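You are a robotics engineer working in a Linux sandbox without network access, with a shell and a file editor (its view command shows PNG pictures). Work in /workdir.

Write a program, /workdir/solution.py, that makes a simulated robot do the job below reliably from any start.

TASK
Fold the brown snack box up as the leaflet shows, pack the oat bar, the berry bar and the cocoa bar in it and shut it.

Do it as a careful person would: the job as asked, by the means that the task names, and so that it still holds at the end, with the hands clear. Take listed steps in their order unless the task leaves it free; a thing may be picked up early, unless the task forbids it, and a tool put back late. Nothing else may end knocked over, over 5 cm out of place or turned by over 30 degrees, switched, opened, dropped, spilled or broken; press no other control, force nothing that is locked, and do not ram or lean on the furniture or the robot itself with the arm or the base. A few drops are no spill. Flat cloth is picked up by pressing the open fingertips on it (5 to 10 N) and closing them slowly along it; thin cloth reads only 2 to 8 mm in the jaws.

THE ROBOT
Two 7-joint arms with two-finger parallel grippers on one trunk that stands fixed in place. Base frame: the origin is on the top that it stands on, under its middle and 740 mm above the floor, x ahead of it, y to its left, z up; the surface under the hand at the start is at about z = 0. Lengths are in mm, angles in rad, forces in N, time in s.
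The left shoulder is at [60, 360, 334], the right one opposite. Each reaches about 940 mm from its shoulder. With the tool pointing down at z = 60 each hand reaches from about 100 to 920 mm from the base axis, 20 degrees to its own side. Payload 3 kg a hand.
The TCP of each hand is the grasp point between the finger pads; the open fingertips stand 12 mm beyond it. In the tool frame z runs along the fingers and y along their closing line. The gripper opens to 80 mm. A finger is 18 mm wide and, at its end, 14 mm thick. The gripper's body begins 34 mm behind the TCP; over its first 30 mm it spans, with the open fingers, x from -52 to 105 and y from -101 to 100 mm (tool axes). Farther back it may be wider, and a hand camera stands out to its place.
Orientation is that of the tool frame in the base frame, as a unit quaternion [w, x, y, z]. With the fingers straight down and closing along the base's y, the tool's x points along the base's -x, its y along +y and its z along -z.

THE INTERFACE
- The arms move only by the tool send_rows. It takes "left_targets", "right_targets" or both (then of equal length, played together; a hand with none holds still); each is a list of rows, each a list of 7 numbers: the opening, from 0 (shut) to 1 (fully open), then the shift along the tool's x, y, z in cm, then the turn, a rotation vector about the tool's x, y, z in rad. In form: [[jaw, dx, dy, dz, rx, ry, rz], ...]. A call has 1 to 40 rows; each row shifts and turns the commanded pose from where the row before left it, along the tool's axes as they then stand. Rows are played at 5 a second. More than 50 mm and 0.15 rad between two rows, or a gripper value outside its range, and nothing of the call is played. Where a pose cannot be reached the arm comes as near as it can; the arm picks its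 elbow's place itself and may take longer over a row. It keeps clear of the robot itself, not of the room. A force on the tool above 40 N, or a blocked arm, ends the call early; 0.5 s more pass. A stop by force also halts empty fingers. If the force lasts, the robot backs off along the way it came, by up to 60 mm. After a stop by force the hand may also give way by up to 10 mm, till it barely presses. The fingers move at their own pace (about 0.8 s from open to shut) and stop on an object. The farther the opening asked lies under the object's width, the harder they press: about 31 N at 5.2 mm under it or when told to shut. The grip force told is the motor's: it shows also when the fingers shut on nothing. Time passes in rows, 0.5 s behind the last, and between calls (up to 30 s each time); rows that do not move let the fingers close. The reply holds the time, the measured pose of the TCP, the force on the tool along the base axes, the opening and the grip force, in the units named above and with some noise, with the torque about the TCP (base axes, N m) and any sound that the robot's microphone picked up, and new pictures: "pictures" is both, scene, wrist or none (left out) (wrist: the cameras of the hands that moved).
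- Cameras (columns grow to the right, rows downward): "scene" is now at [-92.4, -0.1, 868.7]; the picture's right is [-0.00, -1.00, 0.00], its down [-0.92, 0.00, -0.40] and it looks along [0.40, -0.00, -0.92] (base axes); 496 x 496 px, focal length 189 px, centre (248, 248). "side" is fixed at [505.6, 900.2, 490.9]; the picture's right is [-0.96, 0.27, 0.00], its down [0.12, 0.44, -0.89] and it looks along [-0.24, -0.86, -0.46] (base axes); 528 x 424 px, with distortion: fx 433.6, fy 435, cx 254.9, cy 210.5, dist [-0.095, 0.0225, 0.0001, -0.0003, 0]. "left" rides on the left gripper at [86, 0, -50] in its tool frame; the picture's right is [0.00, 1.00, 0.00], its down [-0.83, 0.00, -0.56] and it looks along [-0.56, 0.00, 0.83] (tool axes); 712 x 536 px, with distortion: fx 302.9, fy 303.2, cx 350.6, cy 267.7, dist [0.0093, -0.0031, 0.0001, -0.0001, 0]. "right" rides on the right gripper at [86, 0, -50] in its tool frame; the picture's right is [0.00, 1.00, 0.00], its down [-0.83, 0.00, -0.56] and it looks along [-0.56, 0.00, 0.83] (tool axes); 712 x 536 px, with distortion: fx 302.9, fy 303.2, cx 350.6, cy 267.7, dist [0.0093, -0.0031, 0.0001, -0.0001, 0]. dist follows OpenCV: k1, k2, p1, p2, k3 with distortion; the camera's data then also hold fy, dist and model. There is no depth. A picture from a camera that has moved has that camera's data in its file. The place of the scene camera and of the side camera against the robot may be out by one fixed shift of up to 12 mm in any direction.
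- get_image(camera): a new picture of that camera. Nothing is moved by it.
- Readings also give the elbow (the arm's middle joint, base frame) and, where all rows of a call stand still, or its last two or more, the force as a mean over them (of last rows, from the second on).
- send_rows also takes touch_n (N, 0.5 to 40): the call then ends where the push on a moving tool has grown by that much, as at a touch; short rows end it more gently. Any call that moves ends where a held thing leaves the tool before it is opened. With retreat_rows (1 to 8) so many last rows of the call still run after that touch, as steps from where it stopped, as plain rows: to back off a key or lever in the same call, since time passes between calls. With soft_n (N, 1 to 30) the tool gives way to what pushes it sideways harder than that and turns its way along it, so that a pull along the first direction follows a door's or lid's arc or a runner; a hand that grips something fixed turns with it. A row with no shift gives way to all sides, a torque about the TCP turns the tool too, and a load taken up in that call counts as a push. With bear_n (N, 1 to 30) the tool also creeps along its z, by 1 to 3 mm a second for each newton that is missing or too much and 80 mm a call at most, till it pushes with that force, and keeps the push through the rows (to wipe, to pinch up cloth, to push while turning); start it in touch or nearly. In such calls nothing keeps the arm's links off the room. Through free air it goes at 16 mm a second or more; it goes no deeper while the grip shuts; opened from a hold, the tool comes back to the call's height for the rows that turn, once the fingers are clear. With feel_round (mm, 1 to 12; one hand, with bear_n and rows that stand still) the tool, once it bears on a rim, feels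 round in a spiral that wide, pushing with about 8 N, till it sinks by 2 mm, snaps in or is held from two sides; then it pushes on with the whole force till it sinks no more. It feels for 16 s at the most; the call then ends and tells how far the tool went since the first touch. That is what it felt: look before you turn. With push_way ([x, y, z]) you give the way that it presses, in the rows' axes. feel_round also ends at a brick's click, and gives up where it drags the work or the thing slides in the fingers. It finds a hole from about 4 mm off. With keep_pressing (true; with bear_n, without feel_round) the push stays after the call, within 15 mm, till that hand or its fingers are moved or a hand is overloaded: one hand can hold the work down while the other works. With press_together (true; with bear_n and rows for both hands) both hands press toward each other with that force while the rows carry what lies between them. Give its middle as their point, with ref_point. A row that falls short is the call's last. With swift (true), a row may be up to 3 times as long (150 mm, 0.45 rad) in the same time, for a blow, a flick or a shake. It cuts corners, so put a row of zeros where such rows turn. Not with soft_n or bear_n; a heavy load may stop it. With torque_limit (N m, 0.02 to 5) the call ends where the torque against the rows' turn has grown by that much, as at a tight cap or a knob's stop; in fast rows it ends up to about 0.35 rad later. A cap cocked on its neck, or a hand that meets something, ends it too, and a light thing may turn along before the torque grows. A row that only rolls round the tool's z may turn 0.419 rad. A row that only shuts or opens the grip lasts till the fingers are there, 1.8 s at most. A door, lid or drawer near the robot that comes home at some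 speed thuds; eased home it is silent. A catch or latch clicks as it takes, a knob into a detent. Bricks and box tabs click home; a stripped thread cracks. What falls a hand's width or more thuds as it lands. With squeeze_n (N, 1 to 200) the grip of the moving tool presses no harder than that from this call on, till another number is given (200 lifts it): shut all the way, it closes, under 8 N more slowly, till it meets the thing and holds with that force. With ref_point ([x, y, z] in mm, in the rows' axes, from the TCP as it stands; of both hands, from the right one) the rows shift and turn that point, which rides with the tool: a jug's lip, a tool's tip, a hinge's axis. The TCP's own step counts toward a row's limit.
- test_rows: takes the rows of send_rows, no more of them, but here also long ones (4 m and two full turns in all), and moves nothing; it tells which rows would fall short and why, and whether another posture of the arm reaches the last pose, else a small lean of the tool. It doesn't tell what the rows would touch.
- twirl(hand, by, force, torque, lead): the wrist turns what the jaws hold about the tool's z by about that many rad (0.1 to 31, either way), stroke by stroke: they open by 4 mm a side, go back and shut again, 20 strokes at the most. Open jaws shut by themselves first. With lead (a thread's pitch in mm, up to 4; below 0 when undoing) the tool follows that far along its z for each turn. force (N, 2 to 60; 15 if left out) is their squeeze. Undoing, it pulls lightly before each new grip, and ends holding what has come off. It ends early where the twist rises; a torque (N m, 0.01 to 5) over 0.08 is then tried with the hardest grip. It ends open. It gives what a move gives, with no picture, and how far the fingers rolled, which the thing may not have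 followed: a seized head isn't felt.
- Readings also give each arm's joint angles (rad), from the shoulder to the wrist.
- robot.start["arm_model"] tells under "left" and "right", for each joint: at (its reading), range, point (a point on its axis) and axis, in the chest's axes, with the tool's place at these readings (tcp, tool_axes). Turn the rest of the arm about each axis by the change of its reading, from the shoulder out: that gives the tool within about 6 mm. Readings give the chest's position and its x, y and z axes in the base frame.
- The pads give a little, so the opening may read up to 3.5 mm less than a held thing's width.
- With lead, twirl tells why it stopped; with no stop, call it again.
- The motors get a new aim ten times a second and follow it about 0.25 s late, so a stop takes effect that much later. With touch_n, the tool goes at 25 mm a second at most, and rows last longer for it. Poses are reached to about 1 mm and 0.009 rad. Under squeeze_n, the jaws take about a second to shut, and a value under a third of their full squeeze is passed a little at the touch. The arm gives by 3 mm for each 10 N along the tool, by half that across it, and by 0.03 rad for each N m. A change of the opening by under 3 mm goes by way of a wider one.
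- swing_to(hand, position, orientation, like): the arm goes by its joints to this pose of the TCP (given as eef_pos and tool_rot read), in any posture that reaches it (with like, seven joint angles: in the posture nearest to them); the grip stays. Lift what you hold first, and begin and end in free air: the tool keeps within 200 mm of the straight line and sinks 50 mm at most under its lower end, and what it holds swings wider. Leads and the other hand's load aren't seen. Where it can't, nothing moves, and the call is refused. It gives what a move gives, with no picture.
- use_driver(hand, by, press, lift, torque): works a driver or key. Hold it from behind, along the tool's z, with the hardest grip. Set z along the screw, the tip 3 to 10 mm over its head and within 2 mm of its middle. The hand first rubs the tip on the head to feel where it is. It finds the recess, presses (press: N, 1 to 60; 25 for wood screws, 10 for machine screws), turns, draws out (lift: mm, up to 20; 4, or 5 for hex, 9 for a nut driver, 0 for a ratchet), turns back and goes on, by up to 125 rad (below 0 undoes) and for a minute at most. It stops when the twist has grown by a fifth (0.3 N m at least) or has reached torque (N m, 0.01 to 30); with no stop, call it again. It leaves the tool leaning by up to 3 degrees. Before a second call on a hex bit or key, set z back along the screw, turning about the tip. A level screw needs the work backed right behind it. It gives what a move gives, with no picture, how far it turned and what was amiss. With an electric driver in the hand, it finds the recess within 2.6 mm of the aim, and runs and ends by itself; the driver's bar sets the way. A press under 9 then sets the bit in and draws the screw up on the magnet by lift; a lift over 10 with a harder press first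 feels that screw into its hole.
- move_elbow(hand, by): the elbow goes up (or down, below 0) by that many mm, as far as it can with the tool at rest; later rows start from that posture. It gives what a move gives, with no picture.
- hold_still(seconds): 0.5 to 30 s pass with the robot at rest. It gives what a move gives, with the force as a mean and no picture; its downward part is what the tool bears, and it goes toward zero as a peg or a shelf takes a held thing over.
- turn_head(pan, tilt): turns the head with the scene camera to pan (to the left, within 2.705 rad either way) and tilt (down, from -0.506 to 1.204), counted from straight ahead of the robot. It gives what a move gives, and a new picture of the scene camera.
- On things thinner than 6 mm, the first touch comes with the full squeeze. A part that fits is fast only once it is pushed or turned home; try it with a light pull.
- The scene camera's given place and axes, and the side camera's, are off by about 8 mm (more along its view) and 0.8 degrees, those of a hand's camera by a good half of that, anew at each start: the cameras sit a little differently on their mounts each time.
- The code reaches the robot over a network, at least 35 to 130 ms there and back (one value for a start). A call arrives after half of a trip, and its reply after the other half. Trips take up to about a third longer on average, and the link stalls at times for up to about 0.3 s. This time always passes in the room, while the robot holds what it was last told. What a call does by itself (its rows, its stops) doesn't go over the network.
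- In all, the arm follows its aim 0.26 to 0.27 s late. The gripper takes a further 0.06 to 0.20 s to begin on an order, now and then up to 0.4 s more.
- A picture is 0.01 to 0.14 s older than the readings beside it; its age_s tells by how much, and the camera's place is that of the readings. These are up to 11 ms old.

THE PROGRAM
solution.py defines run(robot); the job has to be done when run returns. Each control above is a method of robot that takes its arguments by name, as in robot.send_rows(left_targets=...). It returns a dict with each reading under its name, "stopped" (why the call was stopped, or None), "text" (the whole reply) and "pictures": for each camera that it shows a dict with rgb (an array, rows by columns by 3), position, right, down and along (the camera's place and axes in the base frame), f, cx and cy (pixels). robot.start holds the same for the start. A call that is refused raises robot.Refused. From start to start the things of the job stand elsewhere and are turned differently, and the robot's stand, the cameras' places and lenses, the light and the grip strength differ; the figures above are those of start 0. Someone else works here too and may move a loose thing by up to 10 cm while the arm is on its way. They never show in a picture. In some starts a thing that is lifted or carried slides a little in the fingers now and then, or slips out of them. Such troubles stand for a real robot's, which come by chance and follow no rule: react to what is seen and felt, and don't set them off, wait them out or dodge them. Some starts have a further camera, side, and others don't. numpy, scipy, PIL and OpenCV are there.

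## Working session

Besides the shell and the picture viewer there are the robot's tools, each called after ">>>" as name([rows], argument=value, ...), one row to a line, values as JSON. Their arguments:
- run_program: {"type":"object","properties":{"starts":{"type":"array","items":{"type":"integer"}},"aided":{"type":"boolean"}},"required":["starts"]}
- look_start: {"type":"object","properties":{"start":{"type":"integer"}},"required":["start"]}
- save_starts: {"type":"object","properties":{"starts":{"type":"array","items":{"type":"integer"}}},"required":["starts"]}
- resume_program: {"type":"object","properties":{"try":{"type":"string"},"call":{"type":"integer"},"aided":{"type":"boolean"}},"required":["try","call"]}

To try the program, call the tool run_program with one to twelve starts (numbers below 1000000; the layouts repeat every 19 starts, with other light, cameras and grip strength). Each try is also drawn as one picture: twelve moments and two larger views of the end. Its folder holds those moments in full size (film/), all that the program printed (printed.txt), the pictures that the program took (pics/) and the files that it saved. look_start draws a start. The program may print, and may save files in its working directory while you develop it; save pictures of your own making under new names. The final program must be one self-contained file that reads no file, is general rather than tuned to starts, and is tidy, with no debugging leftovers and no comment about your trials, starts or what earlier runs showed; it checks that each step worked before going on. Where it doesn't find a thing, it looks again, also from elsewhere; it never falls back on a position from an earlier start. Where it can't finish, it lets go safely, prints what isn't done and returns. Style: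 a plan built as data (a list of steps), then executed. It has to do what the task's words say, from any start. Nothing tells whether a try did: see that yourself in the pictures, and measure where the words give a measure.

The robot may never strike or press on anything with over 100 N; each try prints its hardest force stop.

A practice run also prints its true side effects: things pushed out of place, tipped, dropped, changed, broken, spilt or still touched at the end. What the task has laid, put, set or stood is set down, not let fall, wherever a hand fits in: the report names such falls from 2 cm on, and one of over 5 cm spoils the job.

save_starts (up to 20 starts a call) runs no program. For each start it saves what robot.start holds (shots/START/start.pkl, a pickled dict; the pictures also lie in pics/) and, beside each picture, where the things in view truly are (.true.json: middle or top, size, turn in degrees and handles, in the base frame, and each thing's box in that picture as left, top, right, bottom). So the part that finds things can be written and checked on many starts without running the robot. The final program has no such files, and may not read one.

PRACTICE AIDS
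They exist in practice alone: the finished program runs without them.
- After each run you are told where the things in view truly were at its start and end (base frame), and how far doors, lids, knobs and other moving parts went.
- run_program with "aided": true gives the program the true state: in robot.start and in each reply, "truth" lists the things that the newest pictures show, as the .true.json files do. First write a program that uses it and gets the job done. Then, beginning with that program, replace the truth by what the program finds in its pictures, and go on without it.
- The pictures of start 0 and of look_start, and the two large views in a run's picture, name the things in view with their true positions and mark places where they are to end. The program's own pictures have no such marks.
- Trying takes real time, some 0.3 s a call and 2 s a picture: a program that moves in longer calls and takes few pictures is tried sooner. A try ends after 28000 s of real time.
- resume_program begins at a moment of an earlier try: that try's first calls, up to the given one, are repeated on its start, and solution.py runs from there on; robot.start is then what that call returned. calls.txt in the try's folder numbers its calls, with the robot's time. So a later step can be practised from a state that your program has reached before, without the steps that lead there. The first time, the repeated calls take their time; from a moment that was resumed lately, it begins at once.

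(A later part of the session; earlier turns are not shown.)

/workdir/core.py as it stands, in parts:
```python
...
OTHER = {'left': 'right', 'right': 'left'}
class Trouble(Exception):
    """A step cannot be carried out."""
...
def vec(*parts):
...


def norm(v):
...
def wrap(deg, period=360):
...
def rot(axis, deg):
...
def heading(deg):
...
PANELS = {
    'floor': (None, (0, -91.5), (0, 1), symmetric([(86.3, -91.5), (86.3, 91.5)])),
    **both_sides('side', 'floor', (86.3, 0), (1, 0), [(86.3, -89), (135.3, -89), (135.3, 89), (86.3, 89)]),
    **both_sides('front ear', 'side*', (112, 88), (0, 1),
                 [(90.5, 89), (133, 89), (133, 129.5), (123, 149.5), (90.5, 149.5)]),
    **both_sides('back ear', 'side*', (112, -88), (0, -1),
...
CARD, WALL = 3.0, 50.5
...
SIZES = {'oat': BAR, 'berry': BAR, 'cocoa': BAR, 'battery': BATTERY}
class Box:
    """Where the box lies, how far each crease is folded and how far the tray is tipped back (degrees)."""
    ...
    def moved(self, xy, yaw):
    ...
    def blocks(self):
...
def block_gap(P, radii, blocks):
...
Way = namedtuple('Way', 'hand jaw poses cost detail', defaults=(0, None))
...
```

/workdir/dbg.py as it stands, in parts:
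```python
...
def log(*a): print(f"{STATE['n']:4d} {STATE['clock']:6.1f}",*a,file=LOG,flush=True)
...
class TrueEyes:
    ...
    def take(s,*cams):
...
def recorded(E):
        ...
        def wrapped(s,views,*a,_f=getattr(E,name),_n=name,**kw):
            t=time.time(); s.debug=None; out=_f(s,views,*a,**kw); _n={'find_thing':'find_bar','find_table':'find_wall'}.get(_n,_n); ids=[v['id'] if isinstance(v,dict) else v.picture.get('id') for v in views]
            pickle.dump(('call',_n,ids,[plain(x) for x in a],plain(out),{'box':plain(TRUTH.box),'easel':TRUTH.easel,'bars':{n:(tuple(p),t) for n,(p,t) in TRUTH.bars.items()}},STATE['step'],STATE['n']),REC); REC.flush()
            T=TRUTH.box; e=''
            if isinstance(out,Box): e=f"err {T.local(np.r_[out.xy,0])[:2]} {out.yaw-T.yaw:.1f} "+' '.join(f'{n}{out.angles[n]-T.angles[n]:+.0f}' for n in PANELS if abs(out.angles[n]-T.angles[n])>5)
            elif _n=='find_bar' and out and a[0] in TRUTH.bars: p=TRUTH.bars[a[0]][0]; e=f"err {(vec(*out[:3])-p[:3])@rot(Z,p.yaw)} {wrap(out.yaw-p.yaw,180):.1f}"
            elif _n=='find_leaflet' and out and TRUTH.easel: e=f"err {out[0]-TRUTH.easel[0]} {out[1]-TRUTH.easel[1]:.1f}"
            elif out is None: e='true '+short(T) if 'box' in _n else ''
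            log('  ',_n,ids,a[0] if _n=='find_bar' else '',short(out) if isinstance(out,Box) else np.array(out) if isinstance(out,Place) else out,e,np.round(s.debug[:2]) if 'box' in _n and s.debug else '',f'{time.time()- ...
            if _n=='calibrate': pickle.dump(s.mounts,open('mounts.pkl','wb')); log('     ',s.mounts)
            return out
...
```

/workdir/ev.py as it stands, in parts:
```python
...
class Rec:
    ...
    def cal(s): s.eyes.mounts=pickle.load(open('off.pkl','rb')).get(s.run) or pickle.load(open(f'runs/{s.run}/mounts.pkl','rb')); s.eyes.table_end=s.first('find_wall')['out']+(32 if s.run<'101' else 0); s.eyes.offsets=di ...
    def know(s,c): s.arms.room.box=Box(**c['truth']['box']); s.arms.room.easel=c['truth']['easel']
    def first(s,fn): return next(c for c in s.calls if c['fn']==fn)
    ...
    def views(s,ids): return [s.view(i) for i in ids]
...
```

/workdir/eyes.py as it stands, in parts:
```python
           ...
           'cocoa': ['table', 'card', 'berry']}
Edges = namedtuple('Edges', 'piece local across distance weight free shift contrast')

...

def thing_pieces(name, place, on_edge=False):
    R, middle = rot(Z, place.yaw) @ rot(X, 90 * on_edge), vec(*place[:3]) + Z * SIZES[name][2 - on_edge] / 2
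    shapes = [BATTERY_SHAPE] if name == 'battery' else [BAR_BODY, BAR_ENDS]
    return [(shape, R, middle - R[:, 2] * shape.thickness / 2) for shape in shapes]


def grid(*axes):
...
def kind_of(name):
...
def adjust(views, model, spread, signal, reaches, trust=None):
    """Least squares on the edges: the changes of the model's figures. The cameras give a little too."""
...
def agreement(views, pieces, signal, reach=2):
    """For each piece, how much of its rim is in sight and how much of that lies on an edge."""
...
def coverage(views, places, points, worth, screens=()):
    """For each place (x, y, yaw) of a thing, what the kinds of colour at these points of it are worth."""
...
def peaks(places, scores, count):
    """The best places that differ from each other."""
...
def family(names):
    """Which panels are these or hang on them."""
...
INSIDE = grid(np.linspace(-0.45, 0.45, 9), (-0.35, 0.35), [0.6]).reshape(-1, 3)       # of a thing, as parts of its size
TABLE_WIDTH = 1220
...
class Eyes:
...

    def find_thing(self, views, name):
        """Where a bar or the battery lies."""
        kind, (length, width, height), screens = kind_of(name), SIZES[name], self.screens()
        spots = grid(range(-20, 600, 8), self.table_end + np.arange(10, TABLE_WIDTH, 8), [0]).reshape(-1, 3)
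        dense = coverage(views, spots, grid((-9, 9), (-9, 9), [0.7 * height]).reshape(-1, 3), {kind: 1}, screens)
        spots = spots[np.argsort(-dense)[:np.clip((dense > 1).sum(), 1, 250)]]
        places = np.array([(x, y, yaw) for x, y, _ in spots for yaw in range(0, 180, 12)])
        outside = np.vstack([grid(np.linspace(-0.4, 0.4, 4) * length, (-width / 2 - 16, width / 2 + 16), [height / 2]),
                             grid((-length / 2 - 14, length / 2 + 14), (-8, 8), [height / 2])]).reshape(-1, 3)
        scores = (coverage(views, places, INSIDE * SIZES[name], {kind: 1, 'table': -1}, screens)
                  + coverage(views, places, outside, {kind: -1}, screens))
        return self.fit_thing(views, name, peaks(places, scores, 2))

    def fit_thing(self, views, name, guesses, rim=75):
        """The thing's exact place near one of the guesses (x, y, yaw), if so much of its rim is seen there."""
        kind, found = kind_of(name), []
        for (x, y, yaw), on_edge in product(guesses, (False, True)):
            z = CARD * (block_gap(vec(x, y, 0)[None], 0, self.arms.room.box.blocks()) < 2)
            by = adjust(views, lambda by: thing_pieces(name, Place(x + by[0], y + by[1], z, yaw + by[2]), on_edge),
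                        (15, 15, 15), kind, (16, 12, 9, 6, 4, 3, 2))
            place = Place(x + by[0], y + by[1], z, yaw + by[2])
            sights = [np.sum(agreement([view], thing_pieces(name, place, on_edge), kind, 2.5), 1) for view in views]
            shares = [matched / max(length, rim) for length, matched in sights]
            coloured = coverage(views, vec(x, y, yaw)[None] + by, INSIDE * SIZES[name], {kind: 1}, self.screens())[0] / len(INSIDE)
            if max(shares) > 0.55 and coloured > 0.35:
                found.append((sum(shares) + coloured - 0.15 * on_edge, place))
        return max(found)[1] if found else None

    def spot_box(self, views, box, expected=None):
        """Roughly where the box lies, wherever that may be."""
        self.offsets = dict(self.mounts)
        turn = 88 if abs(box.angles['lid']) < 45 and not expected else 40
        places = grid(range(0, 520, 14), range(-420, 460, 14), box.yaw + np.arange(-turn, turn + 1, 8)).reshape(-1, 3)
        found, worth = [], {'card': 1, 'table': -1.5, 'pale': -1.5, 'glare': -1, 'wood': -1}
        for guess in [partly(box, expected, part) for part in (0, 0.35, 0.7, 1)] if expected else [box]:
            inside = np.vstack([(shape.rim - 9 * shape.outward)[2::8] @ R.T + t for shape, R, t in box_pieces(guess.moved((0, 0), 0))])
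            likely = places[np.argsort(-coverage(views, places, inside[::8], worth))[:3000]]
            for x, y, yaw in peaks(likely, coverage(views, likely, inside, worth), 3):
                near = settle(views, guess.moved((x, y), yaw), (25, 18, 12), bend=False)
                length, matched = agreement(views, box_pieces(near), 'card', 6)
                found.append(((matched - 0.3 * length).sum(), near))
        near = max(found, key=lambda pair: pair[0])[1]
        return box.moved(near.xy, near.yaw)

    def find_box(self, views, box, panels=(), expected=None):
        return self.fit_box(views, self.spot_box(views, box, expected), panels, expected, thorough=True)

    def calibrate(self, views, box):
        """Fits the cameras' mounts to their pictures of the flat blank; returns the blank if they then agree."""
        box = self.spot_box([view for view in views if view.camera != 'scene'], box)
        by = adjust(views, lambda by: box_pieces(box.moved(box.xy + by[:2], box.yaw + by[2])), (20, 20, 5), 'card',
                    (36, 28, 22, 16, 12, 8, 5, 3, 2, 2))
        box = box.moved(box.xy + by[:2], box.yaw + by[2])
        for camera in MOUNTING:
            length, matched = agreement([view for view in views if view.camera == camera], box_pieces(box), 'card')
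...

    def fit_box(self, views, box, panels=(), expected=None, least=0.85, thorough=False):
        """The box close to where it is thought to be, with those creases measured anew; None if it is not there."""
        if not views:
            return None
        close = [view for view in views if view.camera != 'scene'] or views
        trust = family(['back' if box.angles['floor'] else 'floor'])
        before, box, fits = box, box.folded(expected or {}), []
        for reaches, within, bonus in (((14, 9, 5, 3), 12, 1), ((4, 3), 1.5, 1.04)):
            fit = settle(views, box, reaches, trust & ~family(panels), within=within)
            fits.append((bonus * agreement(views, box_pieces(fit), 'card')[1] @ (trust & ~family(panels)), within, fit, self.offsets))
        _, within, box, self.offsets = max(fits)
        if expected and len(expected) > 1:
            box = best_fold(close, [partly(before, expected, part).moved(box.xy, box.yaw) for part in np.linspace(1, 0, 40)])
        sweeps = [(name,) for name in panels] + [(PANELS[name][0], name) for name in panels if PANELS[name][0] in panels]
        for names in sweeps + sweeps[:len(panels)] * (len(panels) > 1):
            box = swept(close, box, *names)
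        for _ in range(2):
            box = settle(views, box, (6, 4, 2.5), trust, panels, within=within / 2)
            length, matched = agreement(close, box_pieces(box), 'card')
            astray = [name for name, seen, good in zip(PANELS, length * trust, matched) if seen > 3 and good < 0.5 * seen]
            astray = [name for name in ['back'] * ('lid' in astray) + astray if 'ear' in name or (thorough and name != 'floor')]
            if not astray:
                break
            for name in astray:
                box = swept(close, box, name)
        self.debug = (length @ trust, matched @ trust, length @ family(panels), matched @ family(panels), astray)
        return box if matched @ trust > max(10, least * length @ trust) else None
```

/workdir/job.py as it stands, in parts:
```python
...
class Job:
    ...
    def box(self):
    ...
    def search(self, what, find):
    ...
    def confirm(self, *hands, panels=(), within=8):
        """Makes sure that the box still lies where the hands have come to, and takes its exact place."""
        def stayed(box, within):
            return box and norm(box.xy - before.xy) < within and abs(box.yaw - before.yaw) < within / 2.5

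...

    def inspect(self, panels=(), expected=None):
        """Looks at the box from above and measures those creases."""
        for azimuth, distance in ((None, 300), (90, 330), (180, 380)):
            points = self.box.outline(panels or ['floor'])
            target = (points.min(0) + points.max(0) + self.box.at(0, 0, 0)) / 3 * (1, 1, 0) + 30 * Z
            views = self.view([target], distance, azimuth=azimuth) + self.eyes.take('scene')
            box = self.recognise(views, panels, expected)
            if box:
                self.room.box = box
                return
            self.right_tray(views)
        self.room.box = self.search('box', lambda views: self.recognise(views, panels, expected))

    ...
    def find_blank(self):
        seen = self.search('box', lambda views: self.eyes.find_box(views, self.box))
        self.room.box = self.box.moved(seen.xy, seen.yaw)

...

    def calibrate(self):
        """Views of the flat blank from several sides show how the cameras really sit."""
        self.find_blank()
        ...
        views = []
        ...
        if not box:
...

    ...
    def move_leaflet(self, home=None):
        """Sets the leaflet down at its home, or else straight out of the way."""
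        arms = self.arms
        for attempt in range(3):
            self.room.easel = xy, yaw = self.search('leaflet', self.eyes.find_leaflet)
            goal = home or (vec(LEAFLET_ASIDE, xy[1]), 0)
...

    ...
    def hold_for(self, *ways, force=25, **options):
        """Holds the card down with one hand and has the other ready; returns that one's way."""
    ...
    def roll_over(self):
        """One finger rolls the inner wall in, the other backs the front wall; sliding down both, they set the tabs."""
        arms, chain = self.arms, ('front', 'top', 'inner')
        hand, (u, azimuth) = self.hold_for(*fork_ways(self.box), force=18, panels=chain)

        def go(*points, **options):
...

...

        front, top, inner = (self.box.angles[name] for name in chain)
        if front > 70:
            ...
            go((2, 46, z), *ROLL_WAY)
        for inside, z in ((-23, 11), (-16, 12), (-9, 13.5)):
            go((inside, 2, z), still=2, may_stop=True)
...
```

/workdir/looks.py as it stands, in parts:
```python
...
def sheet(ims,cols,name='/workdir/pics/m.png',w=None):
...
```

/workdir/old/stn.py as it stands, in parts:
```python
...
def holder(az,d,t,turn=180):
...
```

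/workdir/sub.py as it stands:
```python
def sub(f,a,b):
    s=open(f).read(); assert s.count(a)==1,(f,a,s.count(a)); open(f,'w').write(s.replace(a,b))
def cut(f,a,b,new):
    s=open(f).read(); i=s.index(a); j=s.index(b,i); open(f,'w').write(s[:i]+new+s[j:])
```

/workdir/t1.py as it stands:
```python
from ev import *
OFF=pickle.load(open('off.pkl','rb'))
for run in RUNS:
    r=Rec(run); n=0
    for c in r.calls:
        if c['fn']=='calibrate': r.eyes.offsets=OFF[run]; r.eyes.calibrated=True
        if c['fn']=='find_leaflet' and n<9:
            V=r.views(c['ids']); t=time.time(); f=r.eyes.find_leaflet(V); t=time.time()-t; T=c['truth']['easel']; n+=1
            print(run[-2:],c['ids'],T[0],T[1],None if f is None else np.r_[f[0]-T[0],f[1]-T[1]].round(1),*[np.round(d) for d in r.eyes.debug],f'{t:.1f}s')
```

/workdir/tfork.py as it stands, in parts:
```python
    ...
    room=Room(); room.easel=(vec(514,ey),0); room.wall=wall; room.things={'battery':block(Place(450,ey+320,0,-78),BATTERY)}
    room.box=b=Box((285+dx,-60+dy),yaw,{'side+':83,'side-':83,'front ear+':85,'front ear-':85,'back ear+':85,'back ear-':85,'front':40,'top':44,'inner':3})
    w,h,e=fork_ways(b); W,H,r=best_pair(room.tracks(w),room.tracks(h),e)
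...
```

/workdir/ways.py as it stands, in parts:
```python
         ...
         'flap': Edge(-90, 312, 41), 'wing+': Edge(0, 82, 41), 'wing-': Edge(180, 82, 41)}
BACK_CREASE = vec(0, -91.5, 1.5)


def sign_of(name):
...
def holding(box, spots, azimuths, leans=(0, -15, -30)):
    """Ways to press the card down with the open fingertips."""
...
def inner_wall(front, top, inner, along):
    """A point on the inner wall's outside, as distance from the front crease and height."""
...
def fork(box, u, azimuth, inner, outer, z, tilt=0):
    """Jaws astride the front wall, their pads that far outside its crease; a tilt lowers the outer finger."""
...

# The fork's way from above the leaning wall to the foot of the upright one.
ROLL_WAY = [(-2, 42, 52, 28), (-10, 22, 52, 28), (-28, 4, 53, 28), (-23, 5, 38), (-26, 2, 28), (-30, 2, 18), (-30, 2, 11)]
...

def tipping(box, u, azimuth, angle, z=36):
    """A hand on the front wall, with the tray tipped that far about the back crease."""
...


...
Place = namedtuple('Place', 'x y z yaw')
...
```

```bash
cd /workdir && cat > t.py <<'E'
from sub import *
cut('ways.py',"# The fork's way from above","def tipping(box",'''def limp(box):
    """Whether the front wall's upper creases have been worked too soft to pull it up by."""
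    return sum(box.angles[name] for name in FRONT) > 104


def front_path(box):
    """The fork's way from before the leaning front wall till that stands, with the inner wall level."""
    def behind(*angles, off=0):
        out, z = inner_wall(*angles, 36)
        return out + 14.3 + off, out + 54.3 + off, z

    front, top, inner = (box.angles[name] for name in FRONT)
    if limp(box):
        out, z = np.maximum(inner_wall(front, top, inner, 36), (-6, 64))
        return [(out + 28, out + 72, z), (4, 46, z), (2, 42, 55, 34), (-17, 21, 62, 34), (-33, 5, 64, 34), (-27, 5, 52, 25)]
    return [behind(front, top, inner, off=12), behind(front, top, inner), behind((front + 83) / 2, top + 3, inner + 1),
            behind(83, min(top + 12, 66), min(inner + 4, 12)), behind(84, 72, 13), behind(85, 80, 15)]


def fork_ways(box):
    places = [(70, 110, 110), (70, 110, 72), *(front_path(box)[2::2] if limp(box) else []), (-25, 15, 50), (-30, 10, 20)]
    forks = [Way(hand, 0.5, [fork(box, u, az, *at)[:2] for at in places], abs(u) / 10, (u, az))
             for u, az, hand in product((-48, -25, 0, 25, 48), (0, 180), OTHER)]
    return (forks, holding(box, list(product((-20, 0, 20), (-118, -170))), (90, -90), (0, -20)),
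            lambda _, holder: abs(holder[1] + 118) / 8)


''')
sub('ways.py',"BACK_CREASE = vec(0, -91.5, 1.5)\n","BACK_CREASE = vec(0, -91.5, 1.5)\nFRONT = ('front', 'top', 'inner')\n")
sub('job.py',"""        arms, chain = self.arms, ('front', 'top', 'inner')
        hand, (u, azimuth) = self.hold_for(*fork_ways(self.box), force=18, panels=chain)
""","""        arms = self.arms
        hand, (u, azimuth) = self.hold_for(*fork_ways(self.box), force=18, panels=FRONT)
""")
cut('job.py',"        front, top, inner = (self.box.angles[name] for name in chain)","        for inside, z in ((-23, 11)","""        path = front_path(self.box)
        if self.box.angles['front'] > 70:
            go((-30, 28, 80), (-30, 28, 52), (-26, 12, 38), (-23, 5, 38), step=20)
        elif limp(self.box):
            go(path[0], step=40)
            go(*path[1:], (-23, 5, 38))
        else:
            go(path[0], step=40)
            go(*path[1:])
            go((-25, 33, 52), step=40, still=1)
            go((-24, 33, 39), *[(-23, outer, 38) for outer in (26, 19, 12, 5)], still=1)
        go((-26, 2, 28), (-30, 2, 18), (-30, 2, 11))
""")
E
python t.py; export OMP_NUM_THREADS=1; python tfork.py; sed "s/'front':40,'top':44,'inner':3/'front':48,'top':55,'inner':30/" tfork.py > t1.py; python t1.py
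```

```text
-150 0 left (25, 180) (20, -118, 90, -20) 22 28 22
-150 8 left (25, 0) (20, -118, 90, -20) 26 26 26
-150 -8 left (0, 0) (20, -170, -90, -20) 13 18 13
100 0 left (25, 180) (20, -118, 90, -20) 22 28 22
100 8 left (48, 180) (20, -118, 90, -20) 30 36 30
100 -8 left (0, 0) (20, -170, -90, -20) 13 18 13
0 0 left (25, 180) (20, -118, 90, -20) 22 28 22
0 8 left (25, 0) (20, -118, 90, -20) 26 26 26
0 -8 left (0, 0) (20, -170, -90, -20) 13 18 13
-150 0 left (25, 180) (20, -118, 90, -20) 22 28 22
-150 8 left (25, 180) (20, -118, 90, -20) 26 26 26
-150 -8 left (0, 180) (20, -170, -90, -20) 13 19 13
100 0 left (25, 180) (20, -118, 90, -20) 22 28 22
100 8 left (48, 180) (20, -118, 90, -20) 30 35 30
100 -8 left (0, 180) (20, -170, -90, -20) 13 19 13
0 0 left (25, 180) (20, -118, 90, -20) 22 28 22
0 8 left (25, 180) (20, -118, 90, -20) 26 26 26
0 -8 left (0, 180) (20, -170, -90, -20) 13 19 13
```

```bash
cd /workdir && cat > t2.py <<'E'
from ev import *
r=Rec('109_start37'); r.cal()
c=[c for c in r.calls if c['n']==700][0]; r.know(c); V=r.views(c['ids'])
print(c['truth']['bars'])
pal=np.uint8([(60,60,90),(200,150,90),(120,80,20),(230,230,230),(255,255,255),(255,220,0),(255,0,160),(90,20,0)])
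ims=[]
for v in V: ims+= [v.picture['rgb']]
for v in V: ims+= [pal[v.kinds]]
sheet(ims,3)
E
OMP_NUM_THREADS=1 python t2.py
```

```text
{'oat': ((314.0, -31.0, 3.0, 1.0), 0), 'berry': ((313.0, 7.0, 3.0, -180.0), 0), 'cocoa': ((506.0, -490.0, 0, -179.0), 90), 'battery': ((500.0, 170.0, 0, -78.0), 0)}
```

View /workdir/pics/m.png

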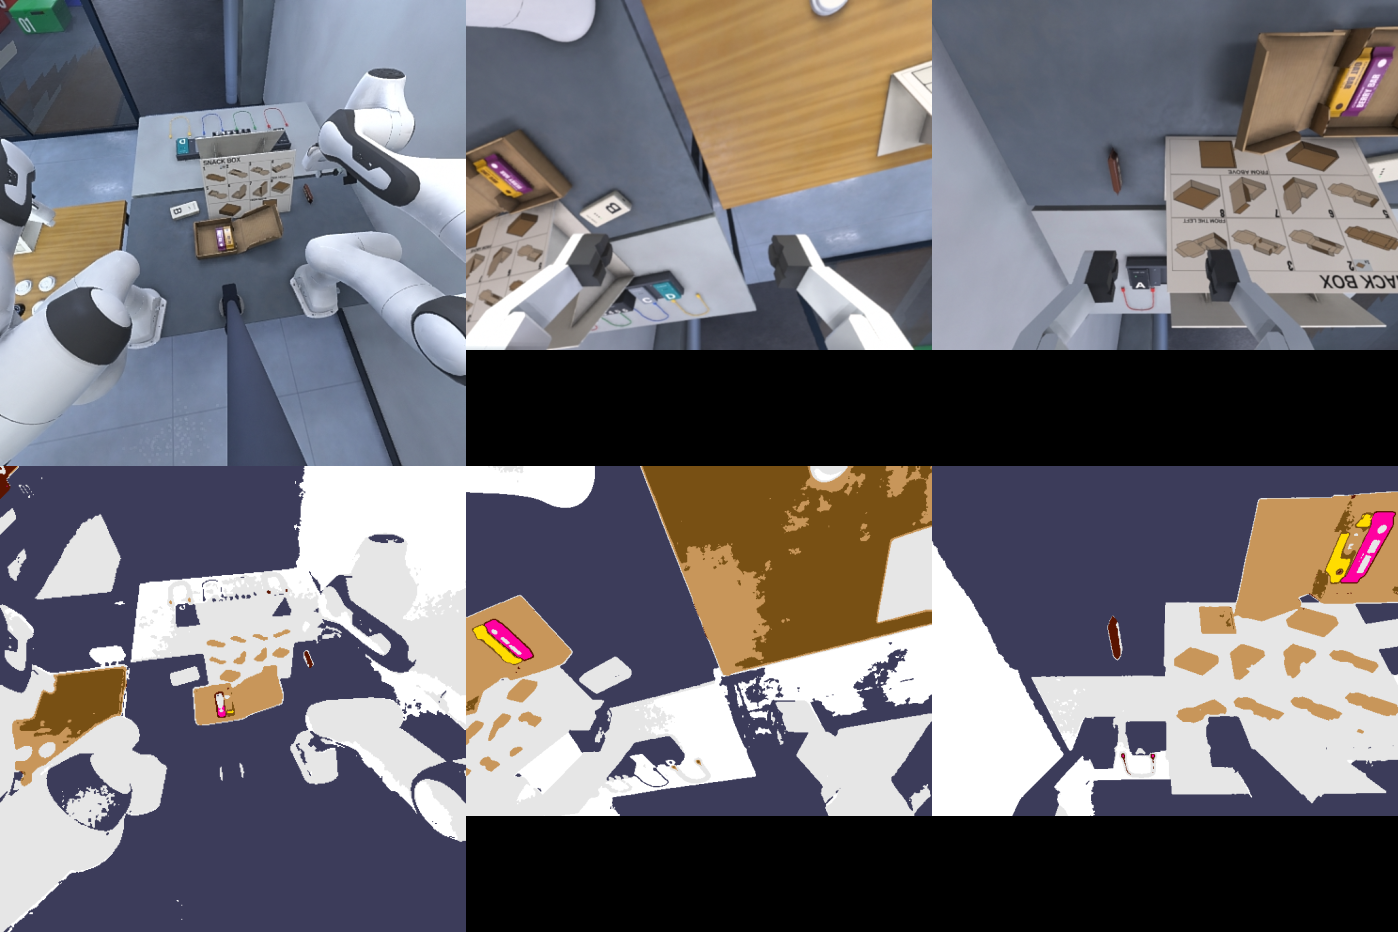

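```bash
cd /workdir && cat > t.py <<'E'
from sub import *
cut('eyes.py','    def find_thing(self','    def spot_box','''    def find_thing(self, views, name):
        """Where a bar or the battery lies."""
        kind, screens, guesses = kind_of(name), self.screens(), set()
        spots = grid(range(-20, 600, 8), self.table_end + np.arange(10, TABLE_WIDTH, 8), [0]).reshape(-1, 3)
        dense = coverage(views, spots, grid((-9, 0, 9), (-9, 0, 9), [14]).reshape(-1, 3), {**WRAPPERS, kind: 1}, screens)
        spots = spots[np.argsort(-dense)[:np.clip((dense > 1).sum(), 1, 250)]]
        places = np.array([(x, y, yaw) for x, y, _ in spots for yaw in range(0, 180, 12)])
        for on_edge in (False, True):
            length, width, height = size = size_of(name, on_edge)
            outside = np.vstack([grid(np.linspace(-0.4, 0.4, 4) * length, (-width / 2 - 16, width / 2 + 16), [height / 2]),
                                 grid((-length / 2 - 14, length / 2 + 14), (-8, 8), [height / 2])]).reshape(-1, 3)
            scores = (coverage(views, places, INSIDE * size, {**WRAPPERS, kind: 1, 'table': -1}, screens)
                      + coverage(views, places, outside, {kind: -1}, screens))
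            guesses.update(map(tuple, peaks(places, scores, 2 - on_edge)))
        return self.fit_thing(views, name, guesses)

    def fit_thing(self, views, name, guesses, rim=75):
        """The thing's exact place near one of the guesses (x, y, yaw), if so much of its rim is seen there."""
        kind, found = kind_of(name), []
        for (x, y, yaw), on_edge in product(guesses, (False, True)):
            z = CARD * (block_gap(vec(x, y, 0)[None], 0, self.arms.room.box.blocks()) < 2)
            by = adjust(views, lambda by: thing_pieces(name, Place(x + by[0], y + by[1], z, yaw + by[2]), on_edge),
                        (15, 15, 15), kind, (16, 12, 9, 6, 4, 3, 2))
            place = Place(x + by[0], y + by[1], z, yaw + by[2])
            sights = [np.sum(agreement([view], thing_pieces(name, place, on_edge), kind, 2.5), 1) for view in views]
            shares = [matched / max(length, rim) for length, matched in sights]
            coloured = coverage(views, vec(x, y, yaw)[None] + by, INSIDE * size_of(name, on_edge), {**WRAPPERS, kind: 1},
                                self.screens())[0] / len(INSIDE)
            if max(shares) > 0.55 and coloured > 0.35:
                found.append((sum(shares) + coloured - 0.15 * on_edge, place))
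        return max(found)[1] if found else None

''')
sub('eyes.py','''def thing_pieces(name, place, on_edge=False):
    R, middle = rot(Z, place.yaw) @ rot(X, 90 * on_edge), vec(*place[:3]) + Z * SIZES[name][2 - on_edge] / 2
''','''def size_of(name, on_edge):
    return SIZES[name][[0, 2, 1]] if on_edge else SIZES[name]


def thing_pieces(name, place, on_edge):
    R, middle = rot(Z, place.yaw) @ rot(X, 90 * on_edge), vec(*place[:3]) + Z * size_of(name, on_edge) / 2
''')
sub('eyes.py',"Edges = namedtuple(","WRAPPERS = {'oat': -1, 'berry': -1}     # colours that count against any other thing\nEdges = namedtuple(")
E
python t.py; cat > tbar.py <<'E'
from ev import *
for run in sys.argv[1:]:
    r=Rec(run); r.cal(); out=[]
    for c in r.calls:
        if c['fn']!='find_bar': continue
        r.know(c); name=c['args'][0]; t=time.time(); p=r.eyes.find_thing(r.views(c['ids']),name)
        if name not in c['truth']['bars']: continue
        T=Place(*c['truth']['bars'][name][0]); tilt=c['truth']['bars'][name][1]
        def err(p): return None if p is None else np.round([*((vec(*p[:3])-T[:3])@rot(Z,T.yaw))[:2],wrap(p[3]-T.yaw,180)],1)
        a,b=err(c['out']),err(p)
        if (a is None)!=(b is None) or (a is not None and (np.abs(a-b).max()>1.5 or np.abs(b).max()>6)) or tilt>20: print(run,c['n'],name,len(c['ids']),tilt,a,b,flush=True)
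        out.append(time.time()-t)
    print(run,len(out),'%.1f'%max(out))
E
export OMP_NUM_THREADS=1; (python tbar.py 109_start21 109_start28 109_start29 109_start30 109_start31 109_start32 > o0 2>&1 &  python tbar.py 109_start33 109_start34 109_start37 109_start57 109_start70 109_start71 > o1 2>&1; wait); cat o0 o1
```

```text
109_start21 22 2.3
109_start28 53 oat 3 0 [ 3.2  2.  -0.3] [-0.3  1.7 -0.4]
109_start28 20 2.0
109_start29 81 cocoa 3 0 [-0.  -0.7 -0.4] [ 4.4 -0.7  0.7]
109_start29 98 cocoa 3 0 [ 1.5  1.1 -0.2] [ 2.1 -0.3 -2.9]
109_start29 13 2.0
109_start30 742 cocoa 3 0 [ 2.4 -1.5  0. ] [ 0.4 -1.4  0.1]
109_start30 21 2.2
109_start31 17 2.0
109_start32 10 2.2
109_start33 53 cocoa 3 0 [ 2.7 -1.6 -0.1] [ 1.2 -1.6 -0.2]
109_start33 71 oat 3 0 [ 0.6 -2.6  0.4] [-0.4  4.6  1.5]
109_start33 19 1.8
109_start34 72 berry 3 0 [ 0.1 -1.4  0.5] [-3.5 -1.5  0.3]
109_start34 10 2.0
109_start37 700 cocoa 3 90 [ 188.8 -507.1   -0.4] [-1.9  3.2 -1.5]
109_start37 703 cocoa 1 90 None None
109_start37 710 cocoa 3 90 [ 158.3 -505.5   -4.5] [-2.1  3.2 -1.3]
109_start37 713 cocoa 1 90 None None
109_start37 721 cocoa 3 90 [ 158.7 -505.6   -4.6] [-2.8  3.4 -1.3]
109_start37 724 cocoa 1 90 None None
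109_start37 732 cocoa 3 90 [ 187.5 -507.    -0.3] [-2.8  3.2 -1.4]
109_start37 734 cocoa 1 90 None None
109_start37 30 1.9
109_start57 8 2.1
109_start70 19 2.1
109_start71 56 oat 1 0 [ 2.3 -0.3 -0.2] None
109_start71 69 oat 1 0 None [ 3.2  0.3 -0.4]
109_start71 84 oat 3 0 [ 1.2 -0.9  0. ] [0.  6.4 0.8]
109_start71 12 1.9
```

```bash
cd /workdir && python - <<'E'
from sub import *
sub('eyes.py',"sum(shares) + coloured - 0.15 * on_edge","sum(shares) + coloured - 0.13 * on_edge * len(views)")
E
export OMP_NUM_THREADS=1; (python tbar.py 109_start29 109_start33 109_start71 > o0 2>&1 &  python tbar.py 109_start34 109_start37 > o1 2>&1; wait); cat o0 o1
cat > t3.py <<'E'
from ev import *
# shoved-box recognition: prior displaced
rng=np.random.default_rng(int(sys.argv[1]))
for run in sys.argv[2:]:
    r=Rec(run); r.cal(); e=r.eyes
    for c in r.calls:
        if c['fn']!='fit_box' or len(c['args'])<4 or c['args'][3]!=0.9 or len(c['ids'])!=2: continue
        if rng.random()>0.45: continue
        r.know(c); T=Box(**c['truth']['box']); V=r.views(c['ids']); b=Box(**c['args'][0]); panels,exp=c['args'][1:3]
        d=rng.choice([0,15,25,35,50,80]); b=b.moved(T.xy+d*heading(rng.choice([90,-90,rng.uniform(0,360)]))[:2],T.yaw+rng.normal(0,d/15+.01))
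        def E(o):
            if o is None: return 'None(%.2f)'%(e.debug[1]/max(e.debug[0],1))
            x=norm(o.xy-T.xy); return ('ok' if x<5 and abs(o.yaw-T.yaw)<2 else 'BAD%.0f'%x)+'(%.2f)'%(e.debug[1]/e.debug[0])
        res=[E(e.fit_box(V,b,panels,exp,0.9)),E(e.fit_box(V,b,panels,exp,0.9,True))]
        s=e.spot_box(V,b,exp)
        res+=[E(e.fit_box(V,s,panels,exp,0.9)),E(e.fit_box(V,s,panels,exp,0.85,True))]
        print(run[-2:],c['n'],c['step'],d,*res,flush=True)
E
(python t3.py 0 109_start21 109_start28 > o0 2>&1 &  python t3.py 1 109_start37 109_start70 > o1 2>&1; wait); cat o0 o1
```

```text
109_start29 81 cocoa 3 0 [-0.  -0.7 -0.4] [ 4.4 -0.7  0.7]
109_start29 98 cocoa 3 0 [ 1.5  1.1 -0.2] [ 2.1 -0.3 -2.9]
109_start29 13 2.2
109_start33 53 cocoa 3 0 [ 2.7 -1.6 -0.1] [ 1.2 -1.6 -0.2]
109_start33 19 2.0
109_start71 56 oat 1 0 [ 2.3 -0.3 -0.2] None
109_start71 69 oat 1 0 None [ 3.2  0.3 -0.4]
109_start71 12 2.2
109_start34 72 berry 3 0 [ 0.1 -1.4  0.5] [-3.5 -1.5  0.3]
109_start34 10 2.4
109_start37 700 cocoa 3 90 [ 188.8 -507.1   -0.4] [-1.9  3.2 -1.5]
109_start37 703 cocoa 1 90 None None
109_start37 710 cocoa 3 90 [ 158.3 -505.5   -4.5] [-2.1  3.2 -1.3]
109_start37 713 cocoa 1 90 None None
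109_start37 721 cocoa 3 90 [ 158.7 -505.6   -4.6] [-2.8  3.4 -1.3]
109_start37 724 cocoa 1 90 None None
109_start37 732 cocoa 3 90 [ 187.5 -507.    -0.3] [-2.8  3.2 -1.4]
109_start37 734 cocoa 1 90 None None
109_start37 30 2.4
21 129 6 fold_side side+ 15 ok(0.99) ok(0.99) ok(0.99) ok(0.99)
21 332 11 fold_ear back ear- 25 ok(1.00) ok(1.00) ok(1.00) ok(1.00)
21 370 12 raise_front 0 ok(1.00) ok(1.00) ok(1.00) ok(1.00)
21 419 12 raise_front 25 None(0.77) None(0.87) ok(0.98) ok(0.98)
21 510 14 raise_back 25 None(0.48) None(0.77) ok(0.99) ok(0.99)
21 638 17 fold_on_lid wing- 80 None(0.62) None(0.66) ok(1.00) ok(1.00)
21 667 18 pack oat 25 None(0.65) None(0.65) None(0.89) ok(0.89)
21 691 19 pack berry 50 None(0.64) None(0.68) ok(0.91) ok(0.91)
21 721 20 pack cocoa 50 None(0.54) None(0.76) None(0.87) ok(0.87)
21 773 22 make_way_for_leaflet 25 None(0.74) None(0.87) ok(1.00) ok(1.00)
28 132 6 fold_side side+ 50 None(0.83) ok(0.99) ok(1.00) ok(1.00)
28 193 8 fold_ear front ear- 50 None(0.24) None(0.74) ok(1.00) ok(1.00)
28 215 9 fold_ear front ear+ 35 None(0.29) None(0.76) ok(1.00) ok(1.00)
28 249 10 fold_ear back ear+ 50 None(0.19) None(0.28) ok(0.99) ok(0.99)
28 338 12 raise_front 25 ok(1.00) ok(1.00) BAD5(0.98) BAD5(0.98)
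28 651 17 fold_on_lid wing- 15 ok(0.99) ok(0.99) ok(0.99) ok(0.99)
28 676 18 pack oat 0 ok(0.93) ok(0.93) ok(0.91) ok(0.91)
28 700 19 pack berry 0 None(0.86) None(0.86) None(0.86) ok(0.86)
28 729 20 pack cocoa 35 None(0.34) None(0.67) None(0.86) ok(0.86)
28 780 22 make_way_for_leaflet 80 None(0.24) None(0.40) ok(1.00) ok(1.00)
37 137 6 fold_side side+ 50 None(0.56) None(0.88) ok(0.99) ok(0.99)
37 196 8 fold_ear front ear- 35 None(0.25) None(0.84) ok(0.98) ok(0.98)
37 261 10 fold_ear back ear+ 25 ok(0.99) ok(0.99) ok(0.99) ok(0.99)
37 289 11 fold_ear back ear- 25 ok(0.99) ok(0.99) ok(0.99) ok(0.99)
37 341 12 raise_front 25 ok(1.00) ok(1.00) ok(0.99) ok(0.99)
37 444 13 roll_over 50 None(0.51) None(0.44) ok(1.00) ok(1.00)
37 467 14 raise_back 25 None(0.69) None(0.75) ok(0.97) ok(0.97)
37 559 16 fold_on_lid wing+ 50 None(0.61) None(0.67) ok(1.00) ok(1.00)
37 680 20 pack cocoa 25 None(0.85) ok(0.98) ok(0.98) ok(0.98)
37 706 20 pack cocoa 35 None(0.80) None(0.80) ok(0.98) ok(0.98)
37 717 20 pack cocoa 35 None(0.48) None(0.66) ok(0.98) ok(0.98)
70 125 6 fold_side side+ 80 None(0.22) None(0.49) ok(0.99) ok(0.99)
70 187 8 fold_ear front ear- 25 ok(0.99) ok(0.99) ok(1.00) ok(1.00)
70 244 10 fold_ear back ear+ 0 ok(1.00) ok(1.00) ok(1.00) ok(1.00)
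70 311 12 raise_front 25 ok(1.00) ok(1.00) ok(1.00) ok(1.00)
70 410 13 roll_over 50 None(0.39) None(0.38) BAD5(0.99) BAD5(0.99)
70 450 13 roll_over 50 None(0.22) None(0.53) ok(0.97) ok(0.97)
70 489 13 roll_over 0 ok(1.00) ok(1.00) ok(1.00) ok(1.00)
70 512 14 raise_back 35 None(0.33) None(0.15) ok(0.98) ok(0.98)
70 602 16 fold_on_lid wing+ 0 ok(1.00) ok(1.00) ok(1.00) ok(1.00)
70 717 19 pack berry 80 None(0.35) None(0.47) ok(0.92) ok(0.92)
70 746 20 pack cocoa 0 None(0.88) None(0.88) None(0.88) ok(0.88)
```

```bash
cd /workdir && cat > t.py <<'E'
from sub import *
cut('eyes.py','    def find_box(self','    def calibrate','''    def find_box(self, views, box, panels=(), expected=None):
        """The box where it is thought to be or, if that fits better, anywhere else."""
        share, near = self.fit_box(views, box, panels, expected, thorough=True)
        if share < 0.965:
            other, far = self.fit_box(views, self.spot_box(views, box, expected), panels, expected, thorough=True)
            if other > max(share + 0.01 * (share > 0.9), 0.85):
                return far
        return near if share > 0.9 else None

''')
sub('eyes.py','''    def fit_box(self, views, box, panels=(), expected=None, least=0.85, thorough=False):
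        """The box close to where it is thought to be, with those creases measured anew; None if it is not there."""
        if not views:
            return None
''','''    def fit_box(self, views, box, panels=(), expected=None, thorough=False):
        """Fits the box close to where it is thought to be, those creases anew; gives the share of its rim that matches, and it."""
''')
sub('eyes.py','''        self.debug = (length @ trust, matched @ trust, length @ family(panels), matched @ family(panels), astray)
        return box if matched @ trust > max(10, least * length @ trust) else None
''','''        return matched @ trust / max(12, length @ trust), box
''')
sub('eyes.py','''            if other > max(share + 0.01 * (share > 0.9), 0.85):
                return far
        return near if share > 0.9 else None
''','''            if other > (share + 0.01 if share > 0.9 else 0.85):
                return far
        return near if share > 0.9 else None
''')
cut('job.py','''        def stayed(box, within):''','''    def inspect(self''','''        def stayed(within):
            return share > 0.85 and norm(box.xy - before.xy) < within and abs(box.yaw - before.yaw) < within / 2.5

        before, views = self.box, self.eyes.take(*hands)
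        share, box = self.eyes.fit_box(views, before, panels)
        if not stayed(3.5):
            share, box = self.eyes.fit_box(views + self.eyes.take('scene'), before, panels)
        if share > 0.85:
            self.room.box = box
        if not stayed(within):
            raise Trouble('the box is not where it was')

    def recognise(self, views, panels=(), expected=None):
        return self.eyes.find_box(views, self.box, panels, expected) if views else None

''')
sub('job.py',"seen = self.search('box', lambda views: self.eyes.find_box(views, self.box))","seen = self.search('box', self.recognise)")
sub('dbg.py',"t=time.time(); s.debug=None; out=_f(s,views,*a,**kw);","t=time.time(); out=res=_f(s,views,*a,**kw); share=None\n            if _n=='fit_box': share,out=res\n           ")
sub('dbg.py',"np.round(s.debug[:2]) if 'box' in _n and s.debug else ''","'' if share is None else '[%.2f]'%share")
sub('dbg.py',"            log('  ',_n,ids,","            if _n!='find_box' or out is None or STATE.get('fit') is not out: log('  ',_n,ids,")
sub('dbg.py',"            return out\n        setattr","            STATE['fit']=out\n            return res\n        setattr")
E
python t.py; grep -n "fit_box\|find_box" job.py eyes.py; sed -n '/^def recorded/,/^def watch/p' dbg.py | cut -c1-220; cat dry.py | head -60
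```

```text
job.py:79:        share, box = self.eyes.fit_box(views, before, panels)
job.py:81:            share, box = self.eyes.fit_box(views + self.eyes.take('scene'), before, panels)
job.py:88:        return self.eyes.find_box(views, self.box, panels, expected) if views else None
job.py:106:        tipped = 10 < standing.angles['back'] < 60 and self.eyes.find_box(views, lid_pressed(standing), ('floor',))
eyes.py:394:    def find_box(self, views, box, panels=(), expected=None):
eyes.py:396:        share, near = self.fit_box(views, box, panels, expected, thorough=True)
eyes.py:398:            other, far = self.fit_box(views, self.spot_box(views, box, expected), panels, expected, thorough=True)
eyes.py:416:    def fit_box(self, views, box, panels=(), expected=None, thorough=False):
def recorded(E):
    for name in ('find_leaflet','fit_box','find_box','calibrate','find_thing','find_table'):
        def wrapped(s,views,*a,_f=getattr(E,name),_n=name,**kw):
            t=time.time(); out=res=_f(s,views,*a,**kw); share=None
            if _n=='fit_box': share,out=res
            _n={'find_thing':'find_bar','find_table':'find_wall'}.get(_n,_n); ids=[v['id'] if isinstance(v,dict) else v.picture.get('id') for v in views]
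            pickle.dump(('call',_n,ids,[plain(x) for x in a],plain(out),{'box':plain(TRUTH.box),'easel':TRUTH.easel,'bars':{n:(tuple(p),t) for n,(p,t) in TRUTH.bars.items()}},STATE['step'],STATE['n']),REC); REC.flush()
            T=TRUTH.box; e=''
            if isinstance(out,Box): e=f"err {T.local(np.r_[out.xy,0])[:2]} {out.yaw-T.yaw:.1f} "+' '.join(f'{n}{out.angles[n]-T.angles[n]:+.0f}' for n in PANELS if abs(out.angles[n]-T.angles[n])>5)
            elif _n=='find_bar' and out and a[0] in TRUTH.bars: p=TRUTH.bars[a[0]][0]; e=f"err {(vec(*out[:3])-p[:3])@rot(Z,p.yaw)} {wrap(out.yaw-p.yaw,180):.1f}"
            elif _n=='find_leaflet' and out and TRUTH.easel: e=f"err {out[0]-TRUTH.easel[0]} {out[1]-TRUTH.easel[1]:.1f}"
            elif out is None: e='true '+short(T) if 'box' in _n else ''
            if _n!='find_box' or out is None or STATE.get('fit') is not out: log('  ',_n,ids,a[0] if _n=='find_bar' else '',short(out) if isinstance(out,Box) else np.array(out) if isinstance(out,Place) else out,e,'' if s
            if _n=='calibrate': pickle.dump(s.mounts,open('mounts.pkl','wb')); log('     ',s.mounts)
            STATE['fit']=out
            return res
        setattr(E,name,wrapped)
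    return E
def watch():
import sys,os,pickle
from lay2 import layout
S=int(sys.argv[1]); L=layout(S); start=pickle.load(open(f'shots/{S}/start.pkl','rb'))
src=''.join(open(f).read() for f in('core.py','arms.py','ways.py','job.py','dbg.py')); TABLE_WIDTH=1220
os.makedirs(f'/tmp/dry{S}',exist_ok=True); os.chdir(f'/tmp/dry{S}'); exec(src)
TRUTH.note(list(L.values()))
class Fake:
    class Refused(Exception): pass
    def __init__(s): s.start=dict(start); s.q={h:vec(*start[h+'_joint angles']) for h in OTHER}; s.w={h:80 for h in OTHER}; s.t=0; s.start=s.reply()
    def reply(s):
        r={'stopped':None,'text':'','clock':s.t}
        for h in OTHER:
            p,R=tool_pose(h,s.q[h]); x,y,z,w=Rotation.from_matrix(R).as_quat()
            r.update({h+'_eef_pos':p,h+'_tool_rot':[w,x,y,z],h+'_joint angles':s.q[h],h+'_contact_force':[0,0,0],h+'_width':s.w[h]})
        return r
    def swing_to(s,hand,position,orientation,like): s.t+=1+np.abs(s.q[hand]-like).max(); s.q[hand]=vec(*like); (JOB[0].room.carrier and position[2]>(250 if 'pack' in STATE['step'] else 125)) and print('   high',STATE['step'],round(position[2])); return s.reply()
    def hold_still(s,seconds): s.t+=seconds; return s.reply()
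    def send_rows(s,left_targets=None,right_targets=None,**k):
        h='left' if left_targets else 'right'; p,R=tool_pose(h,s.q[h]); worst={}; top=0
        for row in left_targets or right_targets:
            assert 0<=row[0]<=1 and norm(row[1:4])<=5 and norm(row[4:])<=.15,row
            p=p+R@vec(*row[1:4])*10; R=R@Rotation.from_rotvec(row[4:]).as_matrix(); s.w[h]=row[0]*80; top=max(top,p[2]); s.t+=.2
            Q,ok=solve(h,p[None],R[None],s.q[h][None]); s.q[h]=Q[0]
            P,g=JOB[0].room.gaps(h,Q,row[0],False); g['apart']=arms_apart(P,spheres(OTHER[h],s.q[OTHER[h]][None],s.w[OTHER[h]]/80)[0])
            g['battery']=block_gap(P,RADIUS,TRUTH.things.values())
            for n,v in g.items():
                if v[0]<3 and n not in('box','table','ahead','bar to box') and not(n=='easel' and 'leaf' in STATE['step']): worst[n]=round(min(worst.get(n,9),v[0]))
        if JOB[0].room.carrier and top>225: print('   high',STATE['step'],round(top))
        if worst: print('   tight',STATE['step'],h,worst)
        if k.get('squeeze_n')==16 or JOB[0].room.carrier: s.w[h]=35
        s.t+=.6; return {**s.reply(),'text':'heard: click, click' if k.get('bear_n')==24 else ''}
JOB=[]
_init=Job.__init__
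def init(s,r): _init(s,r); JOB.append(s)
Job.__init__=init
TrueEyes.take=lambda s,*c:[{'id':0,'camera':x,'seen':{'leaflet','oat bar','berry bar','cocoa bar'}} for x in c]
_fit=TrueEyes.fit_box
NOM={'side+':81,'side-':81,'front':88,'top':85,'inner':94,'back':32,'flap':59,'wing+':91,'wing-':91,'lid':92}
def fit(s,views,box,panels=(),expected=None,*a,**k):
    if 'calib' in STATE['step'] or 'find' in STATE['step']: return TRUTH.box
    if expected:
        a={n:NOM.get(n,86) for n in expected}
        if 'raise_front' in STATE['step']: a={'front':48,'top':38,'inner':2}
        if 'shut' in STATE['step']: a['back']=88
        box=box.folded(a)
    g=block_gap(box.outline(),0,TRUTH.things.values())
    if g<5: print('   battery',STATE['step'],g)
    return box
TrueEyes.fit_box=TrueEyes.find_box=fit
Job.catch=lambda s,hand,lifter,push: (s.arms.move(hand,lifter.pose(lifter.edge.length+4,3),lifter.folding(45)),lifter.edge.length-2)[1]
_note=Job.note
def note(s,n,p):
    if 'pack' in STATE['step'] and abs(s.box.local(vec(*p[:3]))[1])<3 and n=='berry': p=Place(*s.box.at(0,-25,3),p.yaw)
    if norm(vec(*p[:2])-TRUTH.bars[n][0][:2])>5 and p.z==0: print('   park',n,np.round(TRUTH.bars[n][0]),np.round(p))
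    TRUTH.bars[n]=(p,0); _note(s,n,p)
Job.note=note
_dr=Job.drag
def dr(s,hand,start,end,force):
    _dr(s,hand,start,end,force)
    if force==5:
```

```bash
cd /workdir && cat > t3.py <<'E'
from ev import *
for run in sys.argv[1:]:
    r=Rec(run); e=r.eyes; c=r.first('find_box'); T=Box(**c['truth']['box']); t=time.time()
    o=e.find_box(r.views(c['ids']),Box()); print(run,'first',o and (o.xy-T.xy,round(o.yaw-T.yaw,1)),c['out'] and c['out']['xy']-T.xy,'%.1f'%(time.time()-t))
    r.cal()
    for c in r.calls:
        if c['fn']=='fit_box' and len(c['args'])>3 and c['args'][3]==0.9 and (not c['out'] or norm(c['out']['xy']-c['truth']['box']['xy'])>5):
            r.know(c); T=Box(**c['truth']['box']); o=e.find_box(r.views(c['ids']),Box(**c['args'][0]),*c['args'][1:3])
            print('  ',c['n'],c['step'],o and (o.xy-T.xy,{n:round(o.angles[n]-T.angles[n]) for n in PANELS if abs(o.angles[n]-T.angles[n])>14}),flush=True)
E
export OMP_NUM_THREADS=1; (python t3.py 109_start57 109_start28 109_start29 109_start30 109_start31 > o0 2>&1 &  python t3.py 109_start34 109_start70 109_start71 109_start32 109_start33 > o1 2>&1; wait); cat o0 o1
```

```text
109_start57 first (array([ 3.01, -5.76]), np.float64(0.2)) [ 3.01 -5.76] 1.4
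   339 13 roll_over (array([ 1.05, 29.4 ]), {'back ear+': -81, 'back ear-': -85, 'front': 40, 'top': -45, 'inner': 35, 'wing+': 55, 'wing-': 60})
   342 13 roll_over (array([ 0.89, 27.18]), {'back ear+': -81, 'back ear-': -85, 'front': 38, 'top': -38, 'inner': 33, 'wing+': 55, 'wing-': 58})
   345 13 roll_over (array([ 1.17, 25.65]), {'back ear+': -81, 'back ear-': -85, 'front': 36, 'top': -38, 'inner': 35, 'wing+': 56, 'wing-': 57})
   348 13 roll_over (array([ 1.18, 24.47]), {'back ear+': -81, 'back ear-': -84, 'front': 34, 'top': -31, 'inner': 29, 'wing+': 56, 'wing-': 56})
   351 13 roll_over (array([ 1.39, 22.57]), {'back ear+': -74, 'back ear-': -61, 'front': 31, 'top': -30, 'inner': 33, 'wing+': 56, 'wing-': 54})
109_start28 first (array([-0.39,  4.61]), np.float64(-0.2)) [-0.39  4.61] 1.4
109_start29 first (array([ 0.47, -3.59]), np.float64(-0.4)) [ 0.47 -3.59] 1.4
109_start30 first (array([ 2.97, -5.78]), np.float64(-0.4)) [ 2.97 -5.78] 1.3
109_start31 first (array([1.37, 0.4 ]), np.float64(-0.0)) [1.37 0.4 ] 1.2
109_start34 first (array([-0.64, -2.7 ]), np.float64(0.3)) [-0.64 -2.7 ] 1.3
   371 13 roll_over (array([-0.11, -0.13]), {})
   408 13 roll_over (array([ 0.22, -1.09]), {})
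   411 13 roll_over (array([ 1.97, 26.03]), {'back ear+': -75, 'back ear-': -75, 'front': 37, 'top': -39, 'inner': 33, 'wing+': 59, 'wing-': 58})
   414 13 roll_over (array([ 2.44, 24.83]), {'back ear+': -75, 'back ear-': -76, 'front': 35, 'top': -36, 'inner': 33, 'wing+': 59, 'wing-': 56})
   417 13 roll_over (array([ 2.61, 23.  ]), {'back ear+': -75, 'back ear-': -78, 'front': 32, 'top': -32, 'inner': 33, 'wing+': 58, 'wing-': 54})
   420 13 roll_over (array([ 2.75, 21.06]), {'back ear+': -51, 'back ear-': -55, 'front': 29, 'top': -30, 'inner': 33, 'wing+': 58, 'wing-': 52})
109_start70 first (array([-3.42, -8.91]), np.float64(0.2)) [-3.42 -8.91] 1.3
   373 13 roll_over (array([-1.38, -7.76]), {'front ear+': -39, 'front ear-': -43, 'back ear+': 15, 'back ear-': 15, 'top': -30, 'inner': 31})
109_start71 first (array([-2.54, 52.08]), np.float64(0.8)) [-2.54 52.08] 1.5
   126 6 fold_side side+ (array([-0.82,  0.61]), {})
   399 13 roll_over (array([-0.53, -0.1 ]), {})
   460 13 roll_over (array([0.01, 5.11]), {})
109_start32 first (array([-0.53, -0.1 ]), np.float64(-0.5)) [-0.53 -0.1 ] 1.4
109_start33 first (array([-2.58,  4.21]), np.float64(-0.1)) [-2.58  4.21] 1.2
   113 6 fold_side side+ (array([0.51, 0.52]), {})
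```

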